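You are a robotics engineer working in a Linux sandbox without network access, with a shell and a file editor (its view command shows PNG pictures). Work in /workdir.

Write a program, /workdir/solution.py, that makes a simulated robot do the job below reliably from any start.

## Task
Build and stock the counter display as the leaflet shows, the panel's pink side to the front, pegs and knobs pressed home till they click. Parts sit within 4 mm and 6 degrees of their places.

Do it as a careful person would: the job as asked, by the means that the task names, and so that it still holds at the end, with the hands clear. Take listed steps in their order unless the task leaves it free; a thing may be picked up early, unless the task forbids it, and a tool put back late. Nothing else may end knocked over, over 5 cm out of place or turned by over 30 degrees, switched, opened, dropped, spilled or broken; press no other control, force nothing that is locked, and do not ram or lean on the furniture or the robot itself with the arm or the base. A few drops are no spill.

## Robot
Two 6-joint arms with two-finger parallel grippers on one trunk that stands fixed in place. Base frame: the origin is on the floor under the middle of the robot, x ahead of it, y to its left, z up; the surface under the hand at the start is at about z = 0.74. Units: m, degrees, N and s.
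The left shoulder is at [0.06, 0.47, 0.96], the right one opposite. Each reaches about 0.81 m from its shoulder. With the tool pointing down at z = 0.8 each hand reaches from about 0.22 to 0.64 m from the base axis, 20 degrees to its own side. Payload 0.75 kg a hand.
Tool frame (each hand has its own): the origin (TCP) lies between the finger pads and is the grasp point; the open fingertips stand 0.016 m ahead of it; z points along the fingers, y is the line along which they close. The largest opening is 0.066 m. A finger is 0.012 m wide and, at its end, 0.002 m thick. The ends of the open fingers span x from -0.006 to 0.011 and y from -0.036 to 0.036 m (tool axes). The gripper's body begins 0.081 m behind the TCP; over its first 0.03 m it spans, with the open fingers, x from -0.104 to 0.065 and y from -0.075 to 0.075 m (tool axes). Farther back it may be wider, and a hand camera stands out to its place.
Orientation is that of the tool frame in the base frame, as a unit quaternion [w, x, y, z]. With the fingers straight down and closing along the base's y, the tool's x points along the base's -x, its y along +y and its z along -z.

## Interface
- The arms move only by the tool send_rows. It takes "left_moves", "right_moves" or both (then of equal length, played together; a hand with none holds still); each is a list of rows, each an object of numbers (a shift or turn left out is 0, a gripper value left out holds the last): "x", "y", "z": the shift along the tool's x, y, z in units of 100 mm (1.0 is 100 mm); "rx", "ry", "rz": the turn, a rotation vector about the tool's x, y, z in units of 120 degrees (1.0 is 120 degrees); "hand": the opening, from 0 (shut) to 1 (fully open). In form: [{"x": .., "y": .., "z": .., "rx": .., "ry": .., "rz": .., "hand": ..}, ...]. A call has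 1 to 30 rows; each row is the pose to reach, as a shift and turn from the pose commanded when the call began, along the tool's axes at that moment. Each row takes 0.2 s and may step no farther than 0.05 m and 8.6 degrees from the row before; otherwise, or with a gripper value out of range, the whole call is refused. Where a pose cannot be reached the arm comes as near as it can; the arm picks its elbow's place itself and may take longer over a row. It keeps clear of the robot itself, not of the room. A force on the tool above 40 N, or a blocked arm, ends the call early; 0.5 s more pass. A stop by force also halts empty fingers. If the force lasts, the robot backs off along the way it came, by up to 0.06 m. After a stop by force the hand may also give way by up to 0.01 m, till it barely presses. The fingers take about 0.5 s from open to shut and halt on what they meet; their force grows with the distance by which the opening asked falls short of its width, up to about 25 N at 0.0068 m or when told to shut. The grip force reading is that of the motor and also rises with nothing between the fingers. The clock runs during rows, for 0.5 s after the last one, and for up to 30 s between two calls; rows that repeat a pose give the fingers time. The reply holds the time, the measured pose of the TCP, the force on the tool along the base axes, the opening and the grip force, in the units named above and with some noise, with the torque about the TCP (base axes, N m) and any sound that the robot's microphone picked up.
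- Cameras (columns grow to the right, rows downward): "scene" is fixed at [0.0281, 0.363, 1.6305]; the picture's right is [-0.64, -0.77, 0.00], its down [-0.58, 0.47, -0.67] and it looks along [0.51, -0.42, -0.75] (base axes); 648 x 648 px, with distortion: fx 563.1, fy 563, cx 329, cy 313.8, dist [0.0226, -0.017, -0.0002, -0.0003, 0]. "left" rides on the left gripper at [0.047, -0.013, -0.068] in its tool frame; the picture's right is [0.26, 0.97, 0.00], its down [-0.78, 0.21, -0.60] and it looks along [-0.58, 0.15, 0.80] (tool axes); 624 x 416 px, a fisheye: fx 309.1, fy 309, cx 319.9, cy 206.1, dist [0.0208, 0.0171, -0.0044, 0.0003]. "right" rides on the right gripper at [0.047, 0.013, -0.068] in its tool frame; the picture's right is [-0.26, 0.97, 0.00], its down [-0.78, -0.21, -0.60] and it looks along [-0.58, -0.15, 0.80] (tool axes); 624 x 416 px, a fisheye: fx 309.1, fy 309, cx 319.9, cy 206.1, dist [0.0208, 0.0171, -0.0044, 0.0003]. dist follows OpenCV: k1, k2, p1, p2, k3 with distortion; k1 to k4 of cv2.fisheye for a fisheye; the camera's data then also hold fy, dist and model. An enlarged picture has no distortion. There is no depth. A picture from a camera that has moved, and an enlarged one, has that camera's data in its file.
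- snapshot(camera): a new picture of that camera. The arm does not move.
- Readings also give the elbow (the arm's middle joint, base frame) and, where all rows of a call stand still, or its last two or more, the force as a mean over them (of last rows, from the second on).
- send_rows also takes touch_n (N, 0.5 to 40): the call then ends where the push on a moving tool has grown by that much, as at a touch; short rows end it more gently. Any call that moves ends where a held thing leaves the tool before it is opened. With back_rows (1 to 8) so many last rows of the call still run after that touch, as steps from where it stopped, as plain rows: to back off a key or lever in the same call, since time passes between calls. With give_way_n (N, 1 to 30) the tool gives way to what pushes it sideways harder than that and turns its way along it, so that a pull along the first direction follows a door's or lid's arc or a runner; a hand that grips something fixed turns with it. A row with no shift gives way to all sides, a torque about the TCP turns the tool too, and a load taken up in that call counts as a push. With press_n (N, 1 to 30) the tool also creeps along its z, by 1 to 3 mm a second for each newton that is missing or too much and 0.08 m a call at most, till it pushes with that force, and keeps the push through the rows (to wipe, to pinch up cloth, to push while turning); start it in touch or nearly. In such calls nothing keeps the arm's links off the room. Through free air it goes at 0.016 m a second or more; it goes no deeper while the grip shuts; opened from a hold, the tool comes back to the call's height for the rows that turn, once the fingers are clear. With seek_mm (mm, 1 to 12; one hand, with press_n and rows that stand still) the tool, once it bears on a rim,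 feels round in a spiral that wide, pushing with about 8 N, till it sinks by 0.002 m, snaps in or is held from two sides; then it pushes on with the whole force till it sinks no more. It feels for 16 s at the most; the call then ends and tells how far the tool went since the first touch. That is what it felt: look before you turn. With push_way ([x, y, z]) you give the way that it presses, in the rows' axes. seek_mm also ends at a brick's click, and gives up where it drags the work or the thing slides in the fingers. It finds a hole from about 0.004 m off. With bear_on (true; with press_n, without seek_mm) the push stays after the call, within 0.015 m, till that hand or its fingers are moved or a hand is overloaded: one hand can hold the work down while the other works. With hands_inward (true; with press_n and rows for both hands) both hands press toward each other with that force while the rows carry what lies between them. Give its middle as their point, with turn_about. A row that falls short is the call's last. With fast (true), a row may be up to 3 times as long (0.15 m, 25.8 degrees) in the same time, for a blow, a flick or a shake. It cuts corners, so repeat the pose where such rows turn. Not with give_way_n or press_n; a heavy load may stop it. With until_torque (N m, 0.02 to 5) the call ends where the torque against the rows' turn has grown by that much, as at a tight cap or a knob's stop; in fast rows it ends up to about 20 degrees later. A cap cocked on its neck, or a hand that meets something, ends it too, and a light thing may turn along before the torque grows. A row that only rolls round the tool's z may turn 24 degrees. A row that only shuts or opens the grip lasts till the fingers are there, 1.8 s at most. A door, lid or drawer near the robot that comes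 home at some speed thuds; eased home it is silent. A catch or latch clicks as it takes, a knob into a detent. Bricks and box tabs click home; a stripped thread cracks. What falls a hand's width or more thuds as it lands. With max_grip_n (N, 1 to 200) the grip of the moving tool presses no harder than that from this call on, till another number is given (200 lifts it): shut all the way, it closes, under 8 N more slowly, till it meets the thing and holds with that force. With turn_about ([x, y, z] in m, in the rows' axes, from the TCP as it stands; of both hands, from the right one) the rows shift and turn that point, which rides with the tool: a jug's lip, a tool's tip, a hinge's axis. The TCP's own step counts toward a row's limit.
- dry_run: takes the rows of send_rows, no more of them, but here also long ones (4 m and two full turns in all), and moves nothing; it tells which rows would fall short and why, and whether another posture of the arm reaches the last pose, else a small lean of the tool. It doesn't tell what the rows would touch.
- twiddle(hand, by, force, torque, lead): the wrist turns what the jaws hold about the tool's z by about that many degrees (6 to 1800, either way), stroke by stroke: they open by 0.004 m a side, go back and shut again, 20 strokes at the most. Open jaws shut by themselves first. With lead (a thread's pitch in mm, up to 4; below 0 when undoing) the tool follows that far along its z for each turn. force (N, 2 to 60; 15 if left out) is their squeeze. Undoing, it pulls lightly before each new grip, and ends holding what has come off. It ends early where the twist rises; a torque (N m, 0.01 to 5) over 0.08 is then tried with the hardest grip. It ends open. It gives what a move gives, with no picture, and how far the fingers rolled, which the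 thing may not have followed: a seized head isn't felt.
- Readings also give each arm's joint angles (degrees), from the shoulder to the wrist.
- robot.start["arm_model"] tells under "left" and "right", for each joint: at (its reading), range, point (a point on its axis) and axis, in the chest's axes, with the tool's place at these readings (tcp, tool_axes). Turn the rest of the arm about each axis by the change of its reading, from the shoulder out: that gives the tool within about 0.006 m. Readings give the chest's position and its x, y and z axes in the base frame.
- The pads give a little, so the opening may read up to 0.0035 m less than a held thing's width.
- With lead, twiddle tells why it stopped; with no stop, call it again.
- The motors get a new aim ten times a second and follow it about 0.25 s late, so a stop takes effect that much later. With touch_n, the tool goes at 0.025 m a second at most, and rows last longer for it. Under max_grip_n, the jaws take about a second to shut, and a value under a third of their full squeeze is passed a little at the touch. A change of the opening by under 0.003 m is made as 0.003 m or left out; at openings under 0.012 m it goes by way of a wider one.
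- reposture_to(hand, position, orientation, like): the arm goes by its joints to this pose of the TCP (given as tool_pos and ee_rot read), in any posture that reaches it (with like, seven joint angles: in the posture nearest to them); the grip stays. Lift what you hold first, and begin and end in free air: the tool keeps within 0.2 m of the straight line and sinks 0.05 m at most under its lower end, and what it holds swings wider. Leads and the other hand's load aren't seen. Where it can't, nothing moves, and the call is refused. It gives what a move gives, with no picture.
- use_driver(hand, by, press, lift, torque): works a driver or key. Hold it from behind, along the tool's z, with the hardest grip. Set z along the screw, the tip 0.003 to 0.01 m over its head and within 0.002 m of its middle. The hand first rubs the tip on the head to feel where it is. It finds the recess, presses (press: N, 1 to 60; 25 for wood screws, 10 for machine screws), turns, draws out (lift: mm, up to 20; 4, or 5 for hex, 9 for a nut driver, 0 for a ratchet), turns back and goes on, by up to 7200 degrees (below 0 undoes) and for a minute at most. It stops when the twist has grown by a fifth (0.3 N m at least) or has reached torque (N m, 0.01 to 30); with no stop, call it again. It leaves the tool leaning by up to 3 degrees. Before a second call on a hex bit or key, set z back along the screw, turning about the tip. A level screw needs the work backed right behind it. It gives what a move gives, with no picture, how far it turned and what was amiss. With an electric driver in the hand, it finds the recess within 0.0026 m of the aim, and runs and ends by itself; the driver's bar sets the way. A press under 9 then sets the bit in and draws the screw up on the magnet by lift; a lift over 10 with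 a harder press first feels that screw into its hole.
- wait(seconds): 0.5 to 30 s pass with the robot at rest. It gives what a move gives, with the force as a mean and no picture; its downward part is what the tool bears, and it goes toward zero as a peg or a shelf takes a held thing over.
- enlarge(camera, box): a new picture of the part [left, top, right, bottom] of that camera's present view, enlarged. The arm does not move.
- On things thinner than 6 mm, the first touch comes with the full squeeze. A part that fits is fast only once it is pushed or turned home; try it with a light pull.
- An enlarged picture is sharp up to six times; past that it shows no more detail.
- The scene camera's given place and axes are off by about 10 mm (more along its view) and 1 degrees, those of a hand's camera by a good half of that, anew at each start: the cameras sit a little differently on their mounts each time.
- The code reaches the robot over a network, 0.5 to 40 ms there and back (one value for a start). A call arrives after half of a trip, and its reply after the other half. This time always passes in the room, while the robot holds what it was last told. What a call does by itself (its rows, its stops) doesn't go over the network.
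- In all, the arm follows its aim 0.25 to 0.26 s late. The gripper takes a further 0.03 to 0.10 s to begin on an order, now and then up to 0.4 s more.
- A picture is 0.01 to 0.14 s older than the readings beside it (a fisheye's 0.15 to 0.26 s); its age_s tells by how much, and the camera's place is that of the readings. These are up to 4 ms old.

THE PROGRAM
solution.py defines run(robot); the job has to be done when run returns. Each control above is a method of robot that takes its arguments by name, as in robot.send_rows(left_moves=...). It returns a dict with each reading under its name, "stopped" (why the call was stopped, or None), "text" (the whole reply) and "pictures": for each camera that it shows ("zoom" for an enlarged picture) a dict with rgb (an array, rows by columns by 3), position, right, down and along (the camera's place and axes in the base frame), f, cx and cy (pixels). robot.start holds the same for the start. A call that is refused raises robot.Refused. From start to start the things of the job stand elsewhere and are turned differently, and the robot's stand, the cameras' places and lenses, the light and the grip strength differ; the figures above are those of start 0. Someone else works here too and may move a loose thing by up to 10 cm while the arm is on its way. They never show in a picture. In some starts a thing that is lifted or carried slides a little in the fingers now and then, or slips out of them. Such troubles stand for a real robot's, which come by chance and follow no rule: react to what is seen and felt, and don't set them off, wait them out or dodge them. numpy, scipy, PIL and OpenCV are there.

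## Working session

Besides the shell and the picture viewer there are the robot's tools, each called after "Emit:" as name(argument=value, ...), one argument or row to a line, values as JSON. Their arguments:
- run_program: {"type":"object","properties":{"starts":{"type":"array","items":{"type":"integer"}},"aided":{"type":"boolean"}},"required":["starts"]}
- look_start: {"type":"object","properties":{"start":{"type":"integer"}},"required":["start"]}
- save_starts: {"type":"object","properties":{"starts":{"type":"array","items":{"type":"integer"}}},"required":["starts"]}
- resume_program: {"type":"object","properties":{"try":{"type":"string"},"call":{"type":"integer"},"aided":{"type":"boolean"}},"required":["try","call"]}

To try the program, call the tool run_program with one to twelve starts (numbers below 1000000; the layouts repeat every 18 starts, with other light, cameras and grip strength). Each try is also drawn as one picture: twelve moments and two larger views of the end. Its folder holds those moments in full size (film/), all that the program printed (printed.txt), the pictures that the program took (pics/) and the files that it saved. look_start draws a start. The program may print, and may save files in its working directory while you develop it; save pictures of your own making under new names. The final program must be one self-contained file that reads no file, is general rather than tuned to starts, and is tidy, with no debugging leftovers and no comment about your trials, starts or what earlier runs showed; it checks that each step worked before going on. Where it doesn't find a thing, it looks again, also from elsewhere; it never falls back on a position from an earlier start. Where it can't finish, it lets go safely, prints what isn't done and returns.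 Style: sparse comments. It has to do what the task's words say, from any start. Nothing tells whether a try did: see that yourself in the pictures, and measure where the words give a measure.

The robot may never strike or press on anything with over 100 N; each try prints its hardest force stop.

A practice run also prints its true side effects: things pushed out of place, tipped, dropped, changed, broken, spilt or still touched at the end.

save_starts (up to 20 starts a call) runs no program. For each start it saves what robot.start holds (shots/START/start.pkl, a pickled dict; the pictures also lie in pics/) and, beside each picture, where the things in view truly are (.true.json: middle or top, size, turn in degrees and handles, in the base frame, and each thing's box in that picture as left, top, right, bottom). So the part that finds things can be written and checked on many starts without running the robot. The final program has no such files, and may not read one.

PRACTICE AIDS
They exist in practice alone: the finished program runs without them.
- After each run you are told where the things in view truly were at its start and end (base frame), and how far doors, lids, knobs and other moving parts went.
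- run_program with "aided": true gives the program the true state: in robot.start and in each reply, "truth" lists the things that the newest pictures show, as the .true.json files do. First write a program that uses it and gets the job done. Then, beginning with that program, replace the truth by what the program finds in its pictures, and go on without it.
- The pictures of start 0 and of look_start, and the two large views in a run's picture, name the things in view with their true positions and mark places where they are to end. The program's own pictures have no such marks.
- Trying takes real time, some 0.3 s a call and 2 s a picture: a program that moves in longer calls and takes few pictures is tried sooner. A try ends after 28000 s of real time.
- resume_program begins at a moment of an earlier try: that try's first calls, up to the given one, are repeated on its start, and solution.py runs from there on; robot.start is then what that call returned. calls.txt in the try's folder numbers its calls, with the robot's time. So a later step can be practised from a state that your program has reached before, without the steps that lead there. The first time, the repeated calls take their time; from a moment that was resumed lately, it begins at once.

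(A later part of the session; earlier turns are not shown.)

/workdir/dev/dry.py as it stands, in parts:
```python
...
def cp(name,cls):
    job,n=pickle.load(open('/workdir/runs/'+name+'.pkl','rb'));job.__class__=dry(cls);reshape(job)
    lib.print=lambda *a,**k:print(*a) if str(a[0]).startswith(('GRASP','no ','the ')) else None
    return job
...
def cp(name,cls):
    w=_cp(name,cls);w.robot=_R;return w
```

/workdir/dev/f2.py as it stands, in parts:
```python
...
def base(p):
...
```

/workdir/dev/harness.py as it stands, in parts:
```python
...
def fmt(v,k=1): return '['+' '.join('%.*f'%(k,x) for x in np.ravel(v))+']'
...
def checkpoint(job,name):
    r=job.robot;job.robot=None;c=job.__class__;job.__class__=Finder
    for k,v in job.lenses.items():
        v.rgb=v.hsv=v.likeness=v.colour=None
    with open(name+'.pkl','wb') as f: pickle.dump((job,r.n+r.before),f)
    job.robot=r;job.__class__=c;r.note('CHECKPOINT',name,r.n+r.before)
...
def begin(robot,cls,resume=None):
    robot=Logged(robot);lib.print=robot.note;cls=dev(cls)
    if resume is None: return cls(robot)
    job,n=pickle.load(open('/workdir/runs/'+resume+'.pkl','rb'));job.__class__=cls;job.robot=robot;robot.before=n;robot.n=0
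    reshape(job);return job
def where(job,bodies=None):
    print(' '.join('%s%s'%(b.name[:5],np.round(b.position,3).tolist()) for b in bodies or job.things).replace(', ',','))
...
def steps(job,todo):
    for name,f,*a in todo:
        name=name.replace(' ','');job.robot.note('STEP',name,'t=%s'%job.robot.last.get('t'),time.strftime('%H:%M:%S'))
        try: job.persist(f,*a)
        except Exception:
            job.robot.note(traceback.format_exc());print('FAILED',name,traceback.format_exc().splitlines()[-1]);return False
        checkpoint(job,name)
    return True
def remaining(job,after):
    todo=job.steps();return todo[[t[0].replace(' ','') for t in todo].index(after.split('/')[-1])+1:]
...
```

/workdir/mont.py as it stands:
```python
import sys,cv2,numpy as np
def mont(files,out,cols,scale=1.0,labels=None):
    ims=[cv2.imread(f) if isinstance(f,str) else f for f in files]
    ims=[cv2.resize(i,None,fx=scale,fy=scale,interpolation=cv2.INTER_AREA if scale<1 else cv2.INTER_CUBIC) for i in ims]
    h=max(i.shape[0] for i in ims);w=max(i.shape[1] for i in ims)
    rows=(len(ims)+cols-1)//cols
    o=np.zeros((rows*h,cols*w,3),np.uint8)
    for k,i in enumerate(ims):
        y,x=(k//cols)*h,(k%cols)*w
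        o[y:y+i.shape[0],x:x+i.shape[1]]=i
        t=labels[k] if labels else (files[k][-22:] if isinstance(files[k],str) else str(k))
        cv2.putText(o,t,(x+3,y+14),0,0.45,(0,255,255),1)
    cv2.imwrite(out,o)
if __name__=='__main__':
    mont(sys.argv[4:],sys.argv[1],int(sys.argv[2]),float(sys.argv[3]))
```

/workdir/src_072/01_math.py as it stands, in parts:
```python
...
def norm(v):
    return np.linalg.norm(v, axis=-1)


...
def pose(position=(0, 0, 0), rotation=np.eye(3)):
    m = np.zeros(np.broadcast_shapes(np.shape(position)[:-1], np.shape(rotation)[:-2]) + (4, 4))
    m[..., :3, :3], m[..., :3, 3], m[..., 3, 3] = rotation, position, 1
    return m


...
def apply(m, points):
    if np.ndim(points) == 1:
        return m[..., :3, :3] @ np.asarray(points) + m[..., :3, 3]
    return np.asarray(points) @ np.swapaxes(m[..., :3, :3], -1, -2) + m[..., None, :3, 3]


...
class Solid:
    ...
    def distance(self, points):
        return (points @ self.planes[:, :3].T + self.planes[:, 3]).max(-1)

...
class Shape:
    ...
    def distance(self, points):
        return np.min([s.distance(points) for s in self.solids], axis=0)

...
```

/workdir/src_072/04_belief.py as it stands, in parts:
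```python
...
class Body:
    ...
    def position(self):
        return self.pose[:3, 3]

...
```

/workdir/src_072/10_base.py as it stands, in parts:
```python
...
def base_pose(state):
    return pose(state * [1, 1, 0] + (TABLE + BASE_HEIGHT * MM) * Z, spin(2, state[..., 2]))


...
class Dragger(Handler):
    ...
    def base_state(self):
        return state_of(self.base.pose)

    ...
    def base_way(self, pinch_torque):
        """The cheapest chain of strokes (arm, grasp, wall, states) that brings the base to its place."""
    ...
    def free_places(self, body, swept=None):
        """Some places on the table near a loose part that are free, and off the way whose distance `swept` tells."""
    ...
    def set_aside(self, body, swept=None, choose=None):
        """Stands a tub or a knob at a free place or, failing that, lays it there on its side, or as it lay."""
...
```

```bash
cd /workdir; ./l 073_start74 200 | grep -v "^#" | tail -22; ls runs/073_start74/*.pkl; grep -n "no way" -B3 runs/073_start77/log.txt | grep -v "see \|#" | cut -c1-200 | head; grep -A14 Traceback runs/073_start77/log.txt | tail -3;  ./l 073_start91 200 | grep -v "^#" | tail -12
```

```text
GRASP orange tub left [0.0 0.0 -18.0] z [-0.02 -0.17 -0.98] x [0.10 0.98 -0.17] 0.74
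  > at orange tub [-0.3 0.0 -1.6][-0.3 -0.0 -0.1] [57 46 74 11 51 -44]
  > lift 0 [0.2 -1.2 9.1]
  > lift 0 [0.1 -1.0 18.4]
  > lift 0 [-0.1 -0.1 44.1]
GRASP green tub left [0.0 0.0 -18.0] z [0.33 -0.07 -0.94] x [0.92 -0.20 0.34] 0.42
  > at green tub [0.0 -0.1 -0.3][-0.2 0.1 0.2] [53 53 63 -14 49 -131]
  > lift 0 [1.3 -0.9 9.9]
  > lift 0 [0.9 -1.1 18.8]
  > lift 0 [1.4 0.1 46.1]
no way to move the black tub
no way to move the black tub
no way to move the black tub
GRASP knob left [1.3 -0.3 -5.3] z [0.33 -0.07 -0.94] x [0.92 -0.20 0.34] -0.17
  > at knob [-0.7 0.1 -0.2][0.1 0.1 -0.2] [34 40 86 1 53 -68]
  > lift 0 [0.1 0.3 8.6]
  > lift 0 [1.7 -0.9 18.5]
  > lift 0 [-0.0 1.3 44.9]
no way to move the black tub
Traceback (most recent call last):
lib.Trouble: given up after 5 tries

runs/073_start74/findingtheparts.pkl
runs/073_start74/moves.pkl
runs/073_start74/sv.pkl
2762-  > seen knob aside [-22.7 31.5 0.2] gaps [-1.7] sd [2.17 0.71 0.45] tilt [3.0 -1.0 -7.4]
2763-the knob does not go in
2765:no way to set the knob down
2766:no way to set the knob down
2767:no way to set the knob down
2768:no way to set the knob down
    raise Trouble(f"given up after {TRIES} tries")
lib.Trouble: given up after 5 tries

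GRASP brace [-93.0 5.8 -31.0] [0.57 -0.67 -0.48] -0.06
  > braced [-0.7 -1.0 -0.6][-0.0 -0.3 -0.1] [26 49 68 59 94 -23]
  > press 2.0 2.0 [0.6 0.0 -0.6] [-0.1 0.0 0.1] [-15 -28 -2] [21 -8 -6] [2.9 15.9 36.5]
  > press 4.5 4.5 [1.5 0.4 -0.4] [-0.1 -0.1 1.2] [-9 -11 2] [-7 5 -2] [-0.1 7.4 15.3]
  > press 7.0 7.0 [2.1 0.4 -0.6] [-0.1 -0.2 1.4] [-18 -24 -2] [10 -0 -2] [2.5 14.5 35.1]
  > press 9.5 9.5 [2.8 1.0 -0.1] [-0.3 -0.1 1.8] [-22 -28 -2] [4 2 -0] [3.5 16.0 37.0]
  > press 12.0 12.0 [4.6 0.7 -0.5] [-0.2 0.2 1.9] [-24 -30 -2] [13 -1 -2] [1.3 18.1 38.7]
  > press 14.5 14.5 [4.7 1.5 -0.2] [0.4 1.3 2.2] [-2 -3 0] [-4 3 0] [1.6 0.1 0.3]
the peg does not click
Traceback (most recent call last):
lib.Trouble: given up after 5 tries
```

```bash
cd /workdir; cat > /tmp/pf.py <<'E'
import re,glob,sys,collections
import numpy as np
def nums(s): return [float(x) for x in re.findall(r'-?\d+\.?\d*',s)]
d=collections.defaultdict(list)
for f in sorted(glob.glob('/workdir/runs/073*/log.txt')):
    step='';m=0;push=0
    for l in open(f):
        if l.startswith('STEP'):
            if m: d[step].append('%d@%d'%(m,push))
            step=l.split()[1];m=0
        if '> press' in l:
            n=nums(l);F=n[8:11] if step.startswith('peg') else n[5:8];m=max(m,np.linalg.norm(F));push=n[0]
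for k,v in d.items(): print(k,' '.join(v))
E
python3 /tmp/pf.py; cat runs/072_start73/printed.txt | head -12; ls runs/072_start73 runs/072_start73/film | head -30; tail -3 runs/072_start73/calls.txt | cut -c1-200
```

```text
peg1 27@17 34@17 24@17 30@17 29@17 30@17 28@17 26@17 21@17 29@14
peg2 31@17 31@17 27@14 25@17 30@17 34@17 30@14 30@17 34@17
peg3 25@14 22@17 20@14 28@17 25@14 24@14 24@14 26@14 31@17
peg4 32@14 27@14 30@14 28@17 31@14 27@14 28@17 32@17 33@14
leftknob 18@12 19@9 23@7 24@7 18@7 23@9 20@9 24@7 22@7
rightknob 27@9 22@12 23@7 20@9 17@12 18@12 19@9 26@9
no way to hold the red card
no way to hold the red card
no way to hold the red card
no way to hold the red card
no way to hold the red card
no way to hold the red card
no way to hold the red card
no way to hold the red card
Stopped (given up after 8 tries). Not done: red card, yellow card, blue card, purple card, header, left knob, right knob, black tub, orange tub, green tub, last look, drawing back
runs/072_start73:
calls.txt
film
film.png
pics
printed.txt
solution.py

runs/072_start73/film:
00_0s.png
01_30s.png
02_99s.png
03_132s.png
04_173s.png
05_221s.png
06_306s.png
07_407s.png
08_505s.png
09_623s.png
10_814s.png
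11_998s.png
542 991.3 s send_rows
543 992.0 s reposture_to
544 997.7 s send_rows
```

```bash
cd /workdir; ls runs/072_start73/pics | tail -8; python3 mont.py v/a.png 2 1.0 runs/072_start73/film/11_998s.png runs/072_start73/film/00_0s.png
```

```text
557_zoom.json
557_zoom.png
562_left.json
562_left.png
564_left.json
564_left.png
587_zoom.json
587_zoom.png
```

View /workdir/v/a.png

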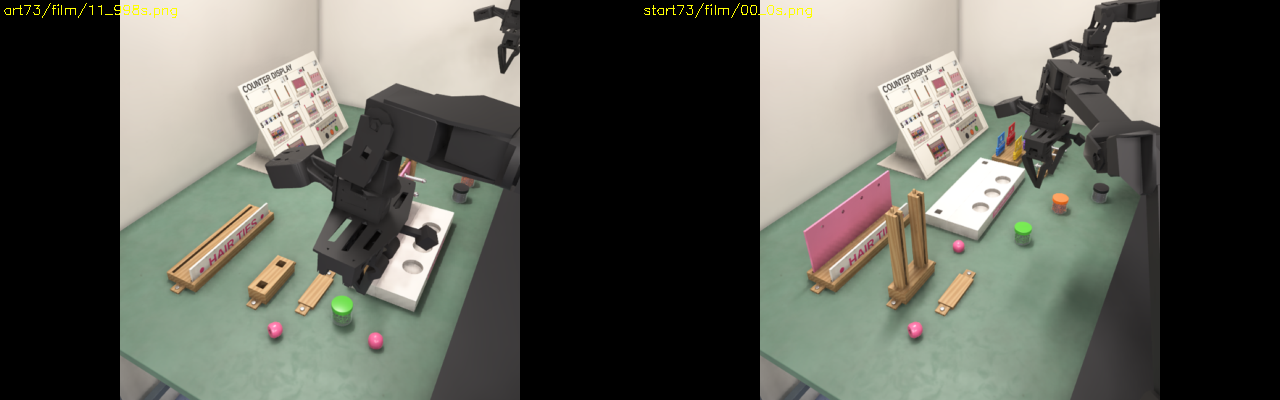

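```bash
cd /workdir; ./l 073_start74 200 | grep -v "^#\|> " | head -20; cat > dev/t21.py <<'E'
from dry import *
w=cp('073_start74/findingtheparts',Builder);where(w);where(w,w.fixtures);print(w.base_state()/[1,1,DEG])
E
./py t21.py; python3 mont.py v/a.png 2 1.0 $(ls runs/073_start74/film/*.png | sed -n '1p;12p')
```

```text
STEP findingtheparts t=0.0 07:04:20
CHECKPOINT findingtheparts 37
STEP placingthebase t=109.7 07:08:57
GRASP black tub right [0.0 0.0 -18.0] z [0.00 0.00 -1.00] x [0.10 0.99 0.00] 0.79
the black tub is not where it was
GRASP orange tub left [0.0 0.0 -18.0] z [-0.02 -0.17 -0.98] x [0.10 0.98 -0.17] 0.74
GRASP green tub left [0.0 0.0 -18.0] z [0.33 -0.07 -0.94] x [0.92 -0.20 0.34] 0.42
no way to move the black tub
no way to move the black tub
no way to move the black tub
GRASP knob left [1.3 -0.3 -5.3] z [0.33 -0.07 -0.94] x [0.92 -0.20 0.34] -0.17
no way to move the black tub
Traceback (most recent call last):
lib.Trouble: given up after 5 tries

base[0.589,-0.089,0.774] panel[0.744,0.208,0.877] heade[0.696,0.208,0.795] post[0.557,0.288,0.956] post[0.558,0.217,0.956] peg[0.49,-0.463,0.76] peg[0.49,-0.417,0.761] peg[0.49,-0.371,0.761] peg[0.489,-0.325,0.76] red c[0.629,-0.435,0.813] yello[0.568,-0.352,0.812] blue [0.629,-0.352,0.812] purpl[0.569,-0.435,0.812] knob[0.461,0.357,0.751] knob[0.458,0.207,0.759] black[0.369,-0.204,0.782] orang[0.334,0.0,0.782] green[0.457,0.012,0.782]
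sheet[0.722,0.208,0.74] post [0.555,0.253,0.74] card [0.598,-0.393,0.74] peg r[0.469,-0.396,0.74] leafl[0.73,-0.444,0.74] knob [0.46,0.224,0.74]
[ 0.5891 -0.089  92.0464]
```

View /workdir/v/a.png

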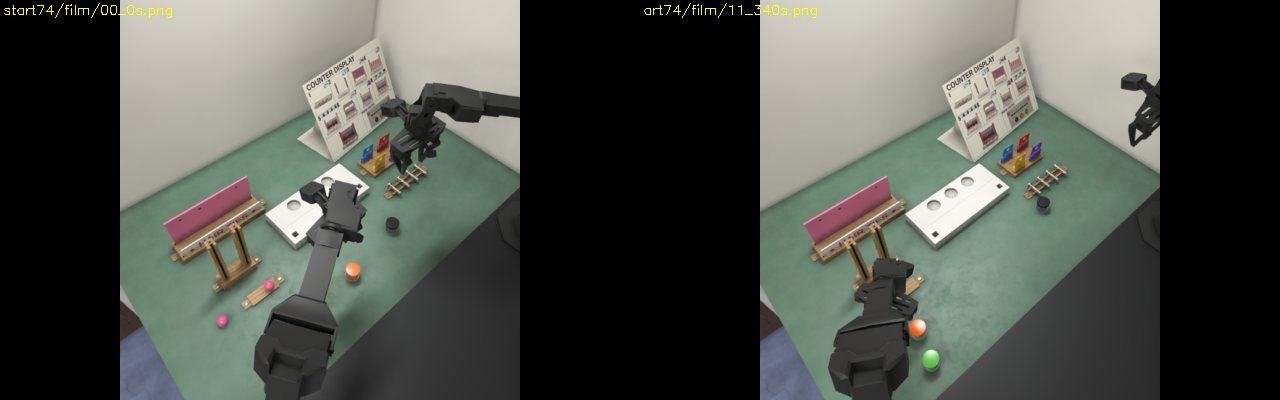

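```bash
cd /workdir; ./lg 073_start74 | awk '/not where it was/{f=1} f' | grep "tub" | head -12 | cut -c1-170; cat > dev/t21.py <<'E'
from dry import *
for xy in [(0.40,-0.26),(0.41,-0.29),(.40,-.31),(.42,-.27)]:
    w=cp('073_start74/findingtheparts',Builder)
    t=w.tubs[0];t.local=pose((*xy,0.782))
    strokes=w.base_way(0.4);places=base_pose(np.vstack([s[-1] for s in strokes]))
    swept=lambda points:w.base.shape.distance(apply(inv(places),points)).min(0)
    print(xy,swept(t.position[None]-.01*Z),w.free_places(t,swept)[:,:2].round(2).tolist())
    try: w.set_aside(t,swept)
    except Trouble as e: print(e)
E
./py t21.py; sed -n '/def orient/,/^    def [a-n]/p' src/08_finding.py | head -50
```

```text
the black tub is not where it was
GRASP orange tub left [0.0 0.0 -18.0] z [-0.02 -0.17 -0.98] x [0.10 0.98 -0.17] 0.74
   see 0050_001_l orange tub 0.75 151 [-1.2 0.0 -0.7][0.1 -0.1 -0.0]
   see 0052_002_l orange tub 0.75 149 [-0.1 0.2 -0.1][-0.0 -0.1 0.0]
  > at orange tub [-0.3 0.0 -1.6][-0.3 -0.0 -0.1] [57 46 74 11 51 -44]
GRASP green tub left [0.0 0.0 -18.0] z [0.33 -0.07 -0.94] x [0.92 -0.20 0.34] 0.42
   see 0073_003_l green tub 1.00 131 [-2.4 -0.5 -0.4][-0.0 0.0 -0.0]
   see 0075_004_l green tub 1.00 131 [0.2 0.6 -0.2][-0.0 0.0 -0.0]
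  > at green tub [0.0 -0.1 -0.3][-0.2 0.1 0.2] [53 53 63 -14 49 -131]
no way to move the black tub
no way to move the black tub
no way to move the black tub
(0.4, -0.26) [0.0013] [[0.28, -0.36], [0.28, -0.42], [0.28, -0.48], [0.3, -0.52], [0.26, -0.52], [0.32, -0.36], [0.3, -0.38], [0.36, -0.44]]
GRASP black tub right [0.0 0.0 -18.0] z [0.00 0.00 -1.00] x [0.81 -0.59 0.00] 0.79
(0.41, -0.29) [0.0308] [[0.28, -0.36], [0.26, -0.4], [0.28, -0.48], [0.3, -0.52], [0.3, -0.54], [0.34, -0.38], [0.36, -0.42], [0.36, -0.44]]
GRASP black tub right [0.0 0.0 -18.0] z [0.00 0.00 -1.00] x [0.98 -0.21 0.00] 0.79
(0.4, -0.31) [0.0399] [[0.28, -0.36], [0.26, -0.4], [0.28, -0.48], [0.3, -0.52], [0.3, -0.54], [0.34, -0.38], [0.36, -0.42], [0.32, -0.42]]
GRASP black tub right [0.0 0.0 -18.0] z [0.00 0.00 -1.00] x [-0.98 0.21 0.00] 0.79
(0.42, -0.27) [0.0111] [[0.28, -0.36], [0.26, -0.4], [0.28, -0.48], [0.36, -0.54], [0.3, -0.54], [0.32, -0.36], [0.36, -0.42], [0.32, -0.42]]
GRASP black tub right [0.0 0.0 -18.0] z [0.00 0.00 -1.00] x [0.67 -0.74 0.00] 0.79
    def orient(self, knob):
        """Finds which way up a knob lies, unless that is known."""
        if knob.shape is not BALL:
            return
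        arm, shots = self.free_arm(knob.position), []
        self.make_way(arm, aim(knob.position + 0.05 * Z, 0, 0))
        axes = [spin(2, 2 * np.pi * k / n) @ spin(1, tilt * DEG) for tilt, n in KNOB_RESTS for k in range(n)]
        for _ in self.views_round(arm, knob.position, 0.9, 0.12, 0.2, [knob]):
            knob.loosen(variances(1 if shots else 3, 0))
            shots.append(self.shoot(arm.camera, knob.position, 0.035))
            if (self.study(shots[-1], knob) or [0])[0] < 0.4:
                break
            if len(shots) > 2:
                self.frame_shots(shots)
                knob.shape = knob_shape()
                guesses = [[pose(knob.position, axis)] for axis in axes]
                if self.identify([knob], guesses, variances(1.5, (9, 9, 0)), shots):
                    return
                knob.shape = BALL
        raise Lost(knob)

    def search(self, body):
        """Looks for a part round the place where it was last, then over the whole table."""
        body.attach(None)
        arm = self.free_arm(body.position)
        self.park(self.other(arm))
        shots, below = [], np.r_[body.position[:2], (body.position[2] + TABLE) / 2]
        for _ in self.views_round(arm, below, 1.2, 0.2, 0.32, [body]):
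            shots.append(self.shoot(arm.camera))
            if len(shots) > 2:
                self.find_all(shots)
            if not body.lost:
                return
        self.survey()
```

```bash
cd /workdir; sed -n '1,/def orient/p' src/08_finding.py
```

```text
# ---------------------------------------------------------------- finding the parts

SURVEY = np.array([[10, 23, 61, -2, 102, -70], [52, 20, 54, -26, 103, -56], [35, 26, 55, 25, 103, 20],
                   [37, 35, 34, 24, 100, 64], [42, 25, 55, 4, 76, 121]]) * DEG
CARD_ORDER = ("red", "yellow", "blue", "purple")  # left to right, as on the leaflet
TUB_ORDER = ("black", "orange", "green")
BALL = ball_shape()
KNOB_RESTS = ((0, 1), (22, 4), (53, 8), (93, 14), (138, 9), (159, 5))  # tilts, and how many headings are tried for each
# For a part on its side: its middle, the tilt of its axis, the middle's height, its footprint, and its rolls.
LYING = {"post": ((4, 0, -100), 90, 11.5, (215, 23), (0, 90, 180, 270)),
         "peg": ((0, 0, -22), 85.6, 7.9, (58, 11), (90,)),
         "tub": ((0, 0, -21), 90, 20.5, (42, 40), (0,)),
         "card": ((0, 0, -28), 90, 5.3, (82, 50), (90, 270))}


def lying(kind, roll):
    """The pose of a part that lies along x round the origin."""
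    middle, tilt, height = LYING[kind][:3]
    return pose(height * MM * Z, spin(1, tilt * DEG) @ spin(2, roll * DEG)) @ pose(-MM * np.array(middle))


def standing(x, y, z, yaw):
    return pose((x, y, z), spin(2, yaw))


def facing(x, y, yaw):
    """Of yaw and its opposite, the one that turns a thing's front to the robot."""
    return yaw + np.pi * (heading(yaw + np.pi / 2) @ (x, y, 0) < 0)


def level(shift, yaw, lean=0.1, height=0.2):
    """The covariance of a thing that stands on a known surface."""
    return variances((shift, shift, height), (lean, lean, yaw))


POST_DOUBT, PEG_DOUBT = level(4, 1.5, 0.7, 1.0), variances((2.5, 0.7, 3), (1.5, 3, 0))


class Finder(Watcher):
    """Finds the parts on the table."""

    def __init__(self, robot):
        super().__init__(robot)

        def part(name, shape):
            self.things.append(Body(self.belief, name, shape))
            return self.things[-1]

        self.base, self.panel, self.header = (part(name, shape()) for name, shape in (
            ("base", base_shape), ("panel", panel_shape), ("header", header_shape)))
        self.posts = [part("post", post_shape()) for _ in range(2)]
        self.pegs = [part("peg", peg_shape()) for _ in range(4)]
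        self.cards = [part(colour + " card", card_shape(colour)) for colour in CARD_ORDER]
        self.knobs = [part("knob", BALL) for _ in range(2)]
        self.tubs = [part(colour + " tub", tub_shape(colour)) for colour in TUB_ORDER]
        self.rest_noted = False

    def review(self, body, shots, least=0.5):
        """Fits a body to earlier shots. Returns how many edge points bear it out, and what share they are."""
        now, good, total = Shot(None, None, self.arms).stance, 0.0, 1e-6
        for shot in shots:
            self.recall(shot.stance)
            found = self.study(shot, body, least)
            if found:
                good, total = good + found[1] * (found[0] >= least), total + found[1] / max(found[0], 0.05)
        self.recall(now)
        return good, good / total

    def identify(self, bodies, guesses, cov, shots, least=0.5):
        """Keeps the guess at the bodies' poses that the shots bear out best, if any is good enough. Gives its score."""
        before = self.belief.save()
        best = (0.0, before)
        for guess in guesses:
            for body, place in zip(bodies, guess):
                body.put(place, cov)
            ahead = sorted(shots, key=lambda shot: -apply(inv(shot.place), guess[0][:3, 3])[2] /
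                           norm(shot.place[:3, 3] - guess[0][:3, 3]) ** 1.5)
            good, share = np.mean([self.review(body, ahead, least) for body in bodies], 0)
            if good * share > best[0] and share > 0.7 * least:
                best = (good * share, self.belief.save())
            self.belief.restore(before)
        self.belief.restore(best[1])
        return best[0]

    def vacant(self, height, margin=0.004):
        """The places of a chart that nothing known takes up."""
        points = grid(MAP_X, MAP_Y, [height])[:, None]
        return (self.gaps(points, 0.0) > margin).reshape(len(MAP_X), -1)

    def fix(self, name, shape, place, beside):
        """Notes a fixture, whose place is as well known as that of a part beside it."""
        body = next((body for body in self.fixtures if body.name == name), None)
        if not body:
            body = Body(self.belief, name, shape)
            self.fixtures.append(body)
        body.put(standing(*place[:2, 3], TABLE, bearing(place[:3, 0])), np.zeros((6, 6)), beside)
        body.attach(None)

    def find_base(self, shots):
        height = TABLE + BASE_HEIGHT * MM
        for _, x, y, yaw in spots(self.chart(shots, "white", height), 330, 150, 20, 3):
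            if self.identify([self.base], [[standing(x, y, height, yaw + half)] for half in (0, np.pi)],
                             level(20, 5), shots, 0.65):
                return

    def find_sheets(self, shots):
        _, x, y, yaw = spots(self.chart(shots, "pink", 0.80, 0.865), 273, 30, 16)[0]
        guess, rack = standing(x, y, 0.876, facing(x, y, yaw)), rack_shape(146, 39, 18)
        self.fix("sheet rack", rack, guess @ pose(-0.015 * Y), None)
        if self.identify([self.panel], [[guess]], level(10, 2, 3.0, 1.5), shots):
            foot = self.panel.pose @ pose(-PANEL_HEIGHT * MM * Z)
            self.fix("sheet rack", rack, foot @ pose(-0.026 * Y), self.panel)
            beside = standing(*apply(foot, -0.053 * Y)[:2], 0.794, bearing(foot[:3, 0]))
            if self.identify([self.header], [[beside]], level(5, 1, 2.0, 1.5), shots, 0.4):
                self.fix("sheet rack", rack, self.header.pose @ pose(0.026 * Y), self.header)

    def find_posts(self, shots):
        ends = np.array(spots(self.chart(shots, "wood", 0.84, 0.89, 0.94), 22, most=2))[:, 1:3]
        for _ in range(2):
            yaw = bearing(ends[1] - ends[0]) + np.pi / 2  # square holes hold them square to their row
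            guesses = [[standing(x, y, 0.955, yaw + half) @ pose(-TENON_X * MM * X) for x, y in ends]
                       for half in (0, np.pi)]
            if not self.identify(self.posts, guesses, POST_DOUBT, shots):
                return
            ends = np.array([apply(post.pose, TENON_X * MM * X)[:2] for post in self.posts])
        self.fix("post rack", rack_shape(56, 21, 30), standing(*ends.mean(0), 0, yaw + np.pi / 2), self.posts[0])

    def find_cards(self, shots):
        found = np.array([spots(self.chart(shots, card.shape.colour, 0.775, 0.815), 48, 8)[0] for card in self.cards])
        middle, square = found[:, 1:3].mean(0), cv2.minAreaRect(found[:, 1:3].astype(np.float32))[2] * DEG
        yaw = max((square, square + np.pi / 2), key=lambda yaw: np.cos(2 * (found[:, 3] - yaw)).sum())
        yaw = facing(*middle, yaw)
        guess = [standing(x, y, 0.812, yaw) for _, x, y, _ in found]
        if self.identify(self.cards, [guess], level(2, 2, 1.5, 1.0), shots):
            self.fix("card rack", rack_shape(76, 46, 13), standing(*middle, 0, yaw), self.cards[0])

    def find_pegs(self, shots):
        chart = self.chart(shots, "steel", 0.761) * self.vacant(0.765, 0.01)
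        row = np.array([-69, -23, 23, 69])
        _, x, y, yaw = spots(chart, 52, 10, row=row)[0]
        places = (x, y, 0.7605) + row[:, None] * MM * heading(yaw + np.pi / 2)
        guesses = [[frame(place, heading(yaw + half), Z) @ pose(0.023 * Z) for place in places] for half in (0, np.pi)]
        if self.identify(self.pegs, guesses, PEG_DOUBT, shots):
            self.fix("peg rack", rack_shape(84, 13, 12), standing(x, y, 0, yaw + np.pi / 2), self.pegs[0])

    def find_rest(self, shots):
        """Notes the leaflet, and the low rack that may be empty."""
        self.rest_noted = True
        paper = cv2.blur(self.chart(shots, "white", 0.745) * self.vacant(0.765, 0.02), (3, 3)) > 0.45
        outlines = cv2.findContours(paper.astype(np.uint8), cv2.RETR_EXTERNAL, cv2.CHAIN_APPROX_SIMPLE)[0]
        if outlines:
            hull = cv2.approxPolyDP(cv2.convexHull(max(outlines, key=cv2.contourArea)), 2, True)[:, 0]
            hull = np.column_stack([MAP_X[hull[:, 1]], MAP_Y[hull[:, 0]]])
            a, b = max(zip(hull, np.roll(hull, 1, 0)),
                       key=lambda ends: np.ptp(ends, 0)[1] * (np.mean(ends, 0)[0] < hull[:, 0].max() - 0.02))
            half = norm(b - a) / 2 / MM + 10
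            board = [(u, v, z) for u in (-half, half + 80) for v, z in ((0, 0), (80, 300), (200, 0))]
            middle = (a + b) / 2
            self.fix("leaflet", Shape("white").block(board, False),
                     standing(*middle, 0, facing(*middle, bearing(b - a))), self.base)
        chart = np.maximum(self.chart(shots, "pale wood", 0.748), self.chart(shots, "pink", 0.755))
        score, x, y, yaw = spots(chart * self.vacant(0.747, 0.006), 124, 28)[0]
        if score > 0.3:
            self.fix("knob rack", rack_shape(45, 16, 8), standing(x, y, 0, yaw), self.base)

    def find_knob(self, knob, shots):
        chart = self.chart(shots, "pink", 0.755) * self.vacant(0.76)
        for score, x, y, _ in spots(chart, 26, most=3):
            if score > 0.2 and self.identify([knob], [[pose((x, y, 0.754))]], variances(3, 0), shots):
                return

    def find_tub(self, tub, shots):
        chart = self.chart(shots, tub.shape.colour, 0.782) * self.vacant(0.77)
        for score, x, y, _ in spots(chart, 42, most=4):
            if score > 0.08 and self.identify([tub], [[pose((x, y, 0.782))]], level(3, 0, 0.3, 0.5), shots):
                return

    def find_fallen(self, body, shots):
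        height, size, rolls = LYING[body.kind][2:]
        turns = np.arange(0, 360, 20 if body in self.tubs else 180) * DEG
        rests = [turn(angle * Z) @ lying(body.kind, roll) for angle in turns for roll in rolls]
        rests += [turn(np.pi * X), pose(TUB_HEIGHT * MM * Z)] * (body in self.tubs)
        for floor in (TABLE, TABLE + BASE_HEIGHT * MM):
            chart = self.chart(shots, body.shape.colour, floor + height * MM) * self.vacant(floor + 0.007)
            for score, x, y, yaw in spots(chart, *size, most=2):
                guesses = [[standing(x, y, floor, yaw) @ rest] for rest in rests]
                if score > 0.15 and self.identify([body], guesses, variances(3, 4), shots, 0.55):
                    return

    def haunts(self, body):
        """The poses at which a lost part is looked for first."""
        return [body.pose, body.origin]

    def find_part(self, body, shots):
        """Finds a single part, where it is likely to be, or else anywhere on the table."""
        body.shape = BALL if body in self.knobs else body.shape
        if body.origin is not None:
            if self.identify([body], [[place] for place in self.haunts(body)], variances(4, 4), shots, 0.55):
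                return
        if body in self.tubs:
            self.find_tub(body, shots)
        elif body in self.knobs:
            self.find_knob(body, shots)
        if not body.known and body.origin is not None and body.kind in LYING:
            self.find_fallen(body, shots)

    def find_all(self, shots):
        """Finds the lost parts. One that isn't found still counts as an obstacle where it was last."""
        lost = [body for body in self.things if body.lost]
        for body in lost:
            body.known = False
        for bodies, find in (([self.base], self.find_base), ([self.panel, self.header], self.find_sheets),
                             (self.posts, self.find_posts), (self.cards, self.find_cards), (self.pegs, self.find_pegs)):
            if not all(body.known or body.origin is not None and body is not self.base for body in bodies):
                self.frame_shots(shots)
                find(shots)
        self.frame_shots(shots)
        if len(self.fixtures) == 4 and not self.rest_noted:
            self.find_rest(shots)
        for body in lost:
            if not body.known and body is not self.base:
                self.find_part(body, shots)
        for body in lost:
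            body.lost, body.known = not body.known, body.known or body.origin is not None

    def survey(self):
        """Looks over the whole table with both hands, and again from other places for what is missing."""
        shots = []
        for attempt in range(3):
            for arm in (arm for arm in self.arms if not arm.load):
                self.park(self.other(arm))
                pictures, own = [], []
                for joints in SURVEY:
                    joints = (joints + attempt * RNG.uniform(-1, 1, 6) * [0.12, 0, 0, 0.15, 0, 0.3]) * arm.mirror
                    raised = joints - np.arange(attempt, 12)[:, None] * (0, 0.05, 0, 0, 0, 0)
                    self.travel(arm, raised[np.argmax(self.clearance(arm, raised, OPENING) > MARGIN)], hand=OPENING)
                    pictures.append(self.picture(arm.camera))
                    own.append(Shot(None, arm.camera, self.arms))
                self.balance(arm.camera, pictures)
                for picture, shot in zip(pictures, own):
                    shot.view = View(picture, self.gains[arm.side])
                self.calibrate(arm, own)
                shots += own
            self.park(self.right)
            self.find_all(shots)
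            if not any(body.lost for body in self.things):
                return
        raise Trouble("not found: " + ", ".join(body.name for body in self.things if body.lost))

    def free_arm(self, point):
        return self.left if (point[1] > -0.05 or self.right.load) and not self.left.load else self.right

    def views_round(self, arm, point, rise, near, far, skip=()):
        """Brings a hand's camera to one side of a point after another."""
        points = point + 0.012 * ring_of(Z, 4)
        for side in unit(heading(bearing(arm.shoulder - point) + np.array([0, 1.4, -1.4, 2.6])) + rise * Z):
            self.travel(arm, self.vantage(arm, points, lambda ways: 6 * ways @ side, near, far, skip), hand=OPENING)
            yield arm

    def tell_ends(self, bodies, middle, axis, cov):
        """Looks from close by whether a row of parts is turned half round an axis through their middles."""
        arm, middle = self.free_arm(bodies[0].position), np.array(middle) * MM
        points = [apply(body.pose, middle) for body in bodies]
        self.travel(arm, self.vantage(arm, points, lambda ways: -6 * (ways[:, 2] - 0.95) ** 2, 0.14, 0.24, bodies))
        shots = [self.shoot(arm.camera, point, 0.04) for point in points]
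        self.frame_shots(shots)
        before, outcomes = self.belief.save(), []
        for flip in (np.eye(4), pose(middle) @ turn(np.pi * axis) @ pose(-middle)):
            scores = [self.identify([body], [[body.pose @ flip]] * 5, cov, [shot]) for body, shot in zip(bodies, shots)]
            outcomes.append((sum(scores) * all(scores), self.belief.save()))
            print("  > ends", bodies[0].name, fmt(scores, 0))
            self.belief.restore(before)
        self.belief.restore(max(outcomes, key=lambda outcome: outcome[0])[1])
        self.park(arm)

    def orient(self, knob):
```

```bash
cd /workdir; cat > solution.py <<'E'
import sys; sys.path.insert(0,'/workdir/dev')
from harness import *
class B(Builder):
    def identify(s,bodies,guesses,*a):
        r=super().identify(bodies,guesses,*a)
        print('ident',bodies[0].name,len(guesses),fmt(guesses[0][0][:3,3],3),round(r,1),fmt(bodies[0].position,3),fmt(bodies[0].pose[:3,2],2))
        return r
    def search(s,body):
        super().search(body);checkpoint(s,'searched');s.__class__=cls[0];raise SystemError
cls=[]
def run(robot):
    w=begin(robot,B,'073_start74/findingtheparts');lib.TRIES=2;cls.append(w.__class__)
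    print(steps(w,remaining(w,'findingtheparts')[:1]))
E
echo
```

```text
(no output)
```

Emit:
resume_program(
  try="073_start74",
  call=37,
)

```text
start 74: the program ran to its end; ended at 261 s after 61 calls; force stops 0; side effects: none; picture: runs/074_start74/film.png
truly, at the start (base frame, m): display base middle [0.587, -0.096, 0.757], turned 92.0 degrees; grooved post middle [0.555, 0.28, 0.854], turned -180.0 degrees; grooved post middle [0.555, 0.21, 0.854], turned -180.0 degrees; pink peg panel middle [0.746, 0.2, 0.81], turned -90.0 degrees; header sign middle [0.695, 0.2, 0.769], turned -90.0 degrees; red hair tie card middle [0.625, -0.442, 0.784], turned -90.0 degrees; yellow hair tie card middle [0.565, -0.358, 0.784], turned -90.0 degrees; blue hair tie card middle [0.625, -0.358, 0.784], turned -90.0 degrees; purple hair tie card middle [0.565, -0.442, 0.784], turned -90.0 degrees; black elastics tub middle [0.367, -0.21, 0.761], turned 113.0 degrees; orange elastics tub middle [0.333, -0.005, 0.761], turned -173.0 degrees; green elastics tub middle [0.455, 0.006, 0.761], turned -105.0 degrees; pink post knob middle [0.461, 0.35, 0.752], turned -140.0 degrees; pink post knob middle [0.457, 0.2, 0.76], turned -107.0 degrees; display peg middle [0.466, -0.331, 0.761], turned -90.0 degrees; display peg middle [0.466, -0.377, 0.761], turned -90.0 degrees
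truly, at the end (base frame, m): display base middle [0.587, -0.096, 0.757], turned 92.0 degrees; grooved post middle [0.555, 0.28, 0.854], turned -180.0 degrees; grooved post middle [0.555, 0.21, 0.854], turned -180.0 degrees; pink peg panel middle [0.746, 0.2, 0.81], turned -90.0 degrees; header sign middle [0.695, 0.2, 0.769], turned -90.0 degrees; red hair tie card middle [0.625, -0.442, 0.784], turned -90.0 degrees; yellow hair tie card middle [0.565, -0.358, 0.784], turned -90.0 degrees; blue hair tie card middle [0.625, -0.358, 0.784], turned -90.0 degrees; purple hair tie card middle [0.565, -0.442, 0.784], turned -90.0 degrees; black elastics tub middle [0.4, -0.299, 0.761], turned 116.0 degrees; orange elastics tub middle [0.302, 0.254, 0.761], turned -132.0 degrees; green elastics tub middle [0.455, 0.006, 0.761], turned -105.0 degrees; pink post knob middle [0.461, 0.35, 0.752], turned -140.0 degrees; pink post knob middle [0.382, 0.253, 0.752], turned -148.0 degrees; display peg middle [0.466, -0.331, 0.761], turned -90.0 degrees; display peg middle [0.466, -0.377, 0.761], turned -90.0 degrees
ident knob 41 [0.457 0.207 0.763] 156.1 [0.456 0.207 0.763] [0.10 0.15 0.98]
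ident black tub 3 [0.369 -0.204 0.782] 55.7 [0.632 -0.163 0.787] [0.18 -0.02 0.98]
FAILED placingthebase SystemError
False
```

```bash
cd /workdir; ./lg 073_start77 | awk '/^STEP rightknob/{f=1} f' | grep -v "^#.*[0-9]$" | sed 's/ sd \[[^]]*\]//' | cut -c1-130 | awk 'NR<=3 || /> /||/post/||/the /' | head -42; sed -n '/^class Trouble/,/^def /p' src/01_math.py | head -24
```

```text
STEP rightknob t=1714.9 07:45:07
GRASP knob left [2.6 0.0 -4.6] z [0.64 0.00 -0.77] x [-0.77 0.00 -0.64] -2.2
#1046 {'right': 30} [0.2608, -0.4527, 1.0647] F[2.9, 1.6, -1.8] w0.066 g0.0 
#1047 reposture_to {'hand': 'left'} [0.3763, 0.1498, 1.0315] F[-1.0, 1.5, -2.7] w0.042 g0.0 
  > at knob [0.5 -0.4 -0.2][-0.0 -0.1 -0.1] [55 31 115 -16 63 151]
  > lift 0 [0.1 -0.1 6.9]
  > lift 0 [0.5 -0.9 15.4]
  > lift 0 [0.4 -1.0 45.2]
   see 1061_275_r post 0.91 139 [-0.3 -2.1 -1.0][-0.5 0.1 -0.1]
  > regarded knob aside [-1.9 -3.8 0.0] gaps [24.7] tilt [-7.9 -7.4 -1.6]
   see 1065_277_r post 0.48 64 [-0.1 0.0 -0.1][-0.1 0.0 0.0]
   see 1066_278_l post 0.64 77 [0.3 -1.2 0.1][0.0 -0.1 -0.1]
  > seen knob aside [0.2 -0.3 -0.0] gaps [0.5] tilt [1.1 -0.3 0.5]
   see 1069_279_r post 0.44 51 [0.2 0.0 0.3][0.1 -0.0 -0.0]
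   see 1070_280_l post 0.65 69 [-0.3 -0.3 0.1][0.1 -0.0 0.0]
  > seen knob aside [-2.0 2.4 0.0] gaps [-0.8] tilt [0.1 0.4 -1.3]
   see 1073_281_r post 0.44 51 [-0.1 -1.8 0.1][0.5 -0.0 0.1]
   see 1074_282_l post 0.43 49 [-0.1 -1.5 0.2][0.5 0.0 -0.0]
  > seen knob aside [0.7 0.5 -0.0] gaps [-0.4] tilt [0.3 -0.8 0.2]
#1075 {'left': 6} [0.378, -0.1289, 0.9969] F[1.3, -3.7, -4.8] w0.0265 g33.1 left hand out of reach, approached as far as the arm c
   see 1077_283_r post 0.25 19 [0.1 2.1 0.2][-0.6 0.0 -0.1]
   see 1078_284_r post 0.86 102 [0.4 1.9 0.7][-0.6 0.1 -0.0]
  > regarded knob aside [-0.4 3.7 -0.0] gaps [-9.1] tilt [-5.3 -2.5 -7.1]
  > seen knob aside [-0.4 3.7 -0.0] gaps [-9.1] tilt [-5.3 -2.5 -7.1]
   see 1082_286_r post 0.19 23 [-0.2 1.3 -0.5][-0.3 -0.0 -0.0]
   see 1083_287_r post 0.23 34 [-0.3 1.4 -1.2][-0.4 -0.0 0.0]
  > regarded knob aside [-10.0 11.2 0.1] gaps [-1.6] tilt [2.3 0.9 4.0]
  > seen knob aside [-10.0 11.2 0.1] gaps [-1.6] tilt [2.3 0.9 4.0]
#1086 {'left': 10} [0.3586, -0.1209, 0.9949] F[10.6, -25.6, 9.5] w0.0262 g32.9  stopped in row 2 (left hand): the force on the too
   see 1087_289_r post 0.18 23 [-0.1 -5.3 -0.1][1.6 -0.0 0.1]
   see 1088_290_r post 0.26 40 [-0.1 -5.6 -0.1][1.6 -0.1 0.1]
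  > regarded knob aside [-15.3 9.2 0.1] gaps [-1.4] tilt [-1.0 -9.2 -0.1]
  > seen knob aside [-15.3 9.2 0.1] gaps [-1.4] tilt [-1.0 -9.2 -0.1]
   see 1092_292_r post 0.17 22 [-0.3 3.0 -0.4][-0.9 -0.1 -0.1]
  > tracked [0.59 43.94] [0.92 67.00]
   see 1093_293_r post 0.39 57 [-0.4 2.1 -1.0][-0.6 -0.1 -0.1]
  > regarded knob aside [-22.7 31.5 0.2] gaps [-1.7] tilt [3.0 -1.0 -7.4]
  > seen knob aside [-22.7 31.5 0.2] gaps [-1.7] tilt [3.0 -1.0 -7.4]
the knob does not go in
#1095 {'left': 16} [0.3784, -0.1193, 0.9915] F[-8.9, 16.9, -5.1] w0.0262 g33.0  stopped in row 13 (left hand): the force on the to
no way to set the knob down
no way to set the knob down
class Trouble(Exception):
    """A step that did not work."""


class NoHold(Trouble):
    """No grasp suits a part."""


class Lost(Trouble):
    """A part is not where it was thought to be."""

    def __init__(self, body):
        super().__init__(f"the {body.name} is not where it was")
        body.lost = True


# ---------------------------------------------------------------- geometry

def unit(v):
```

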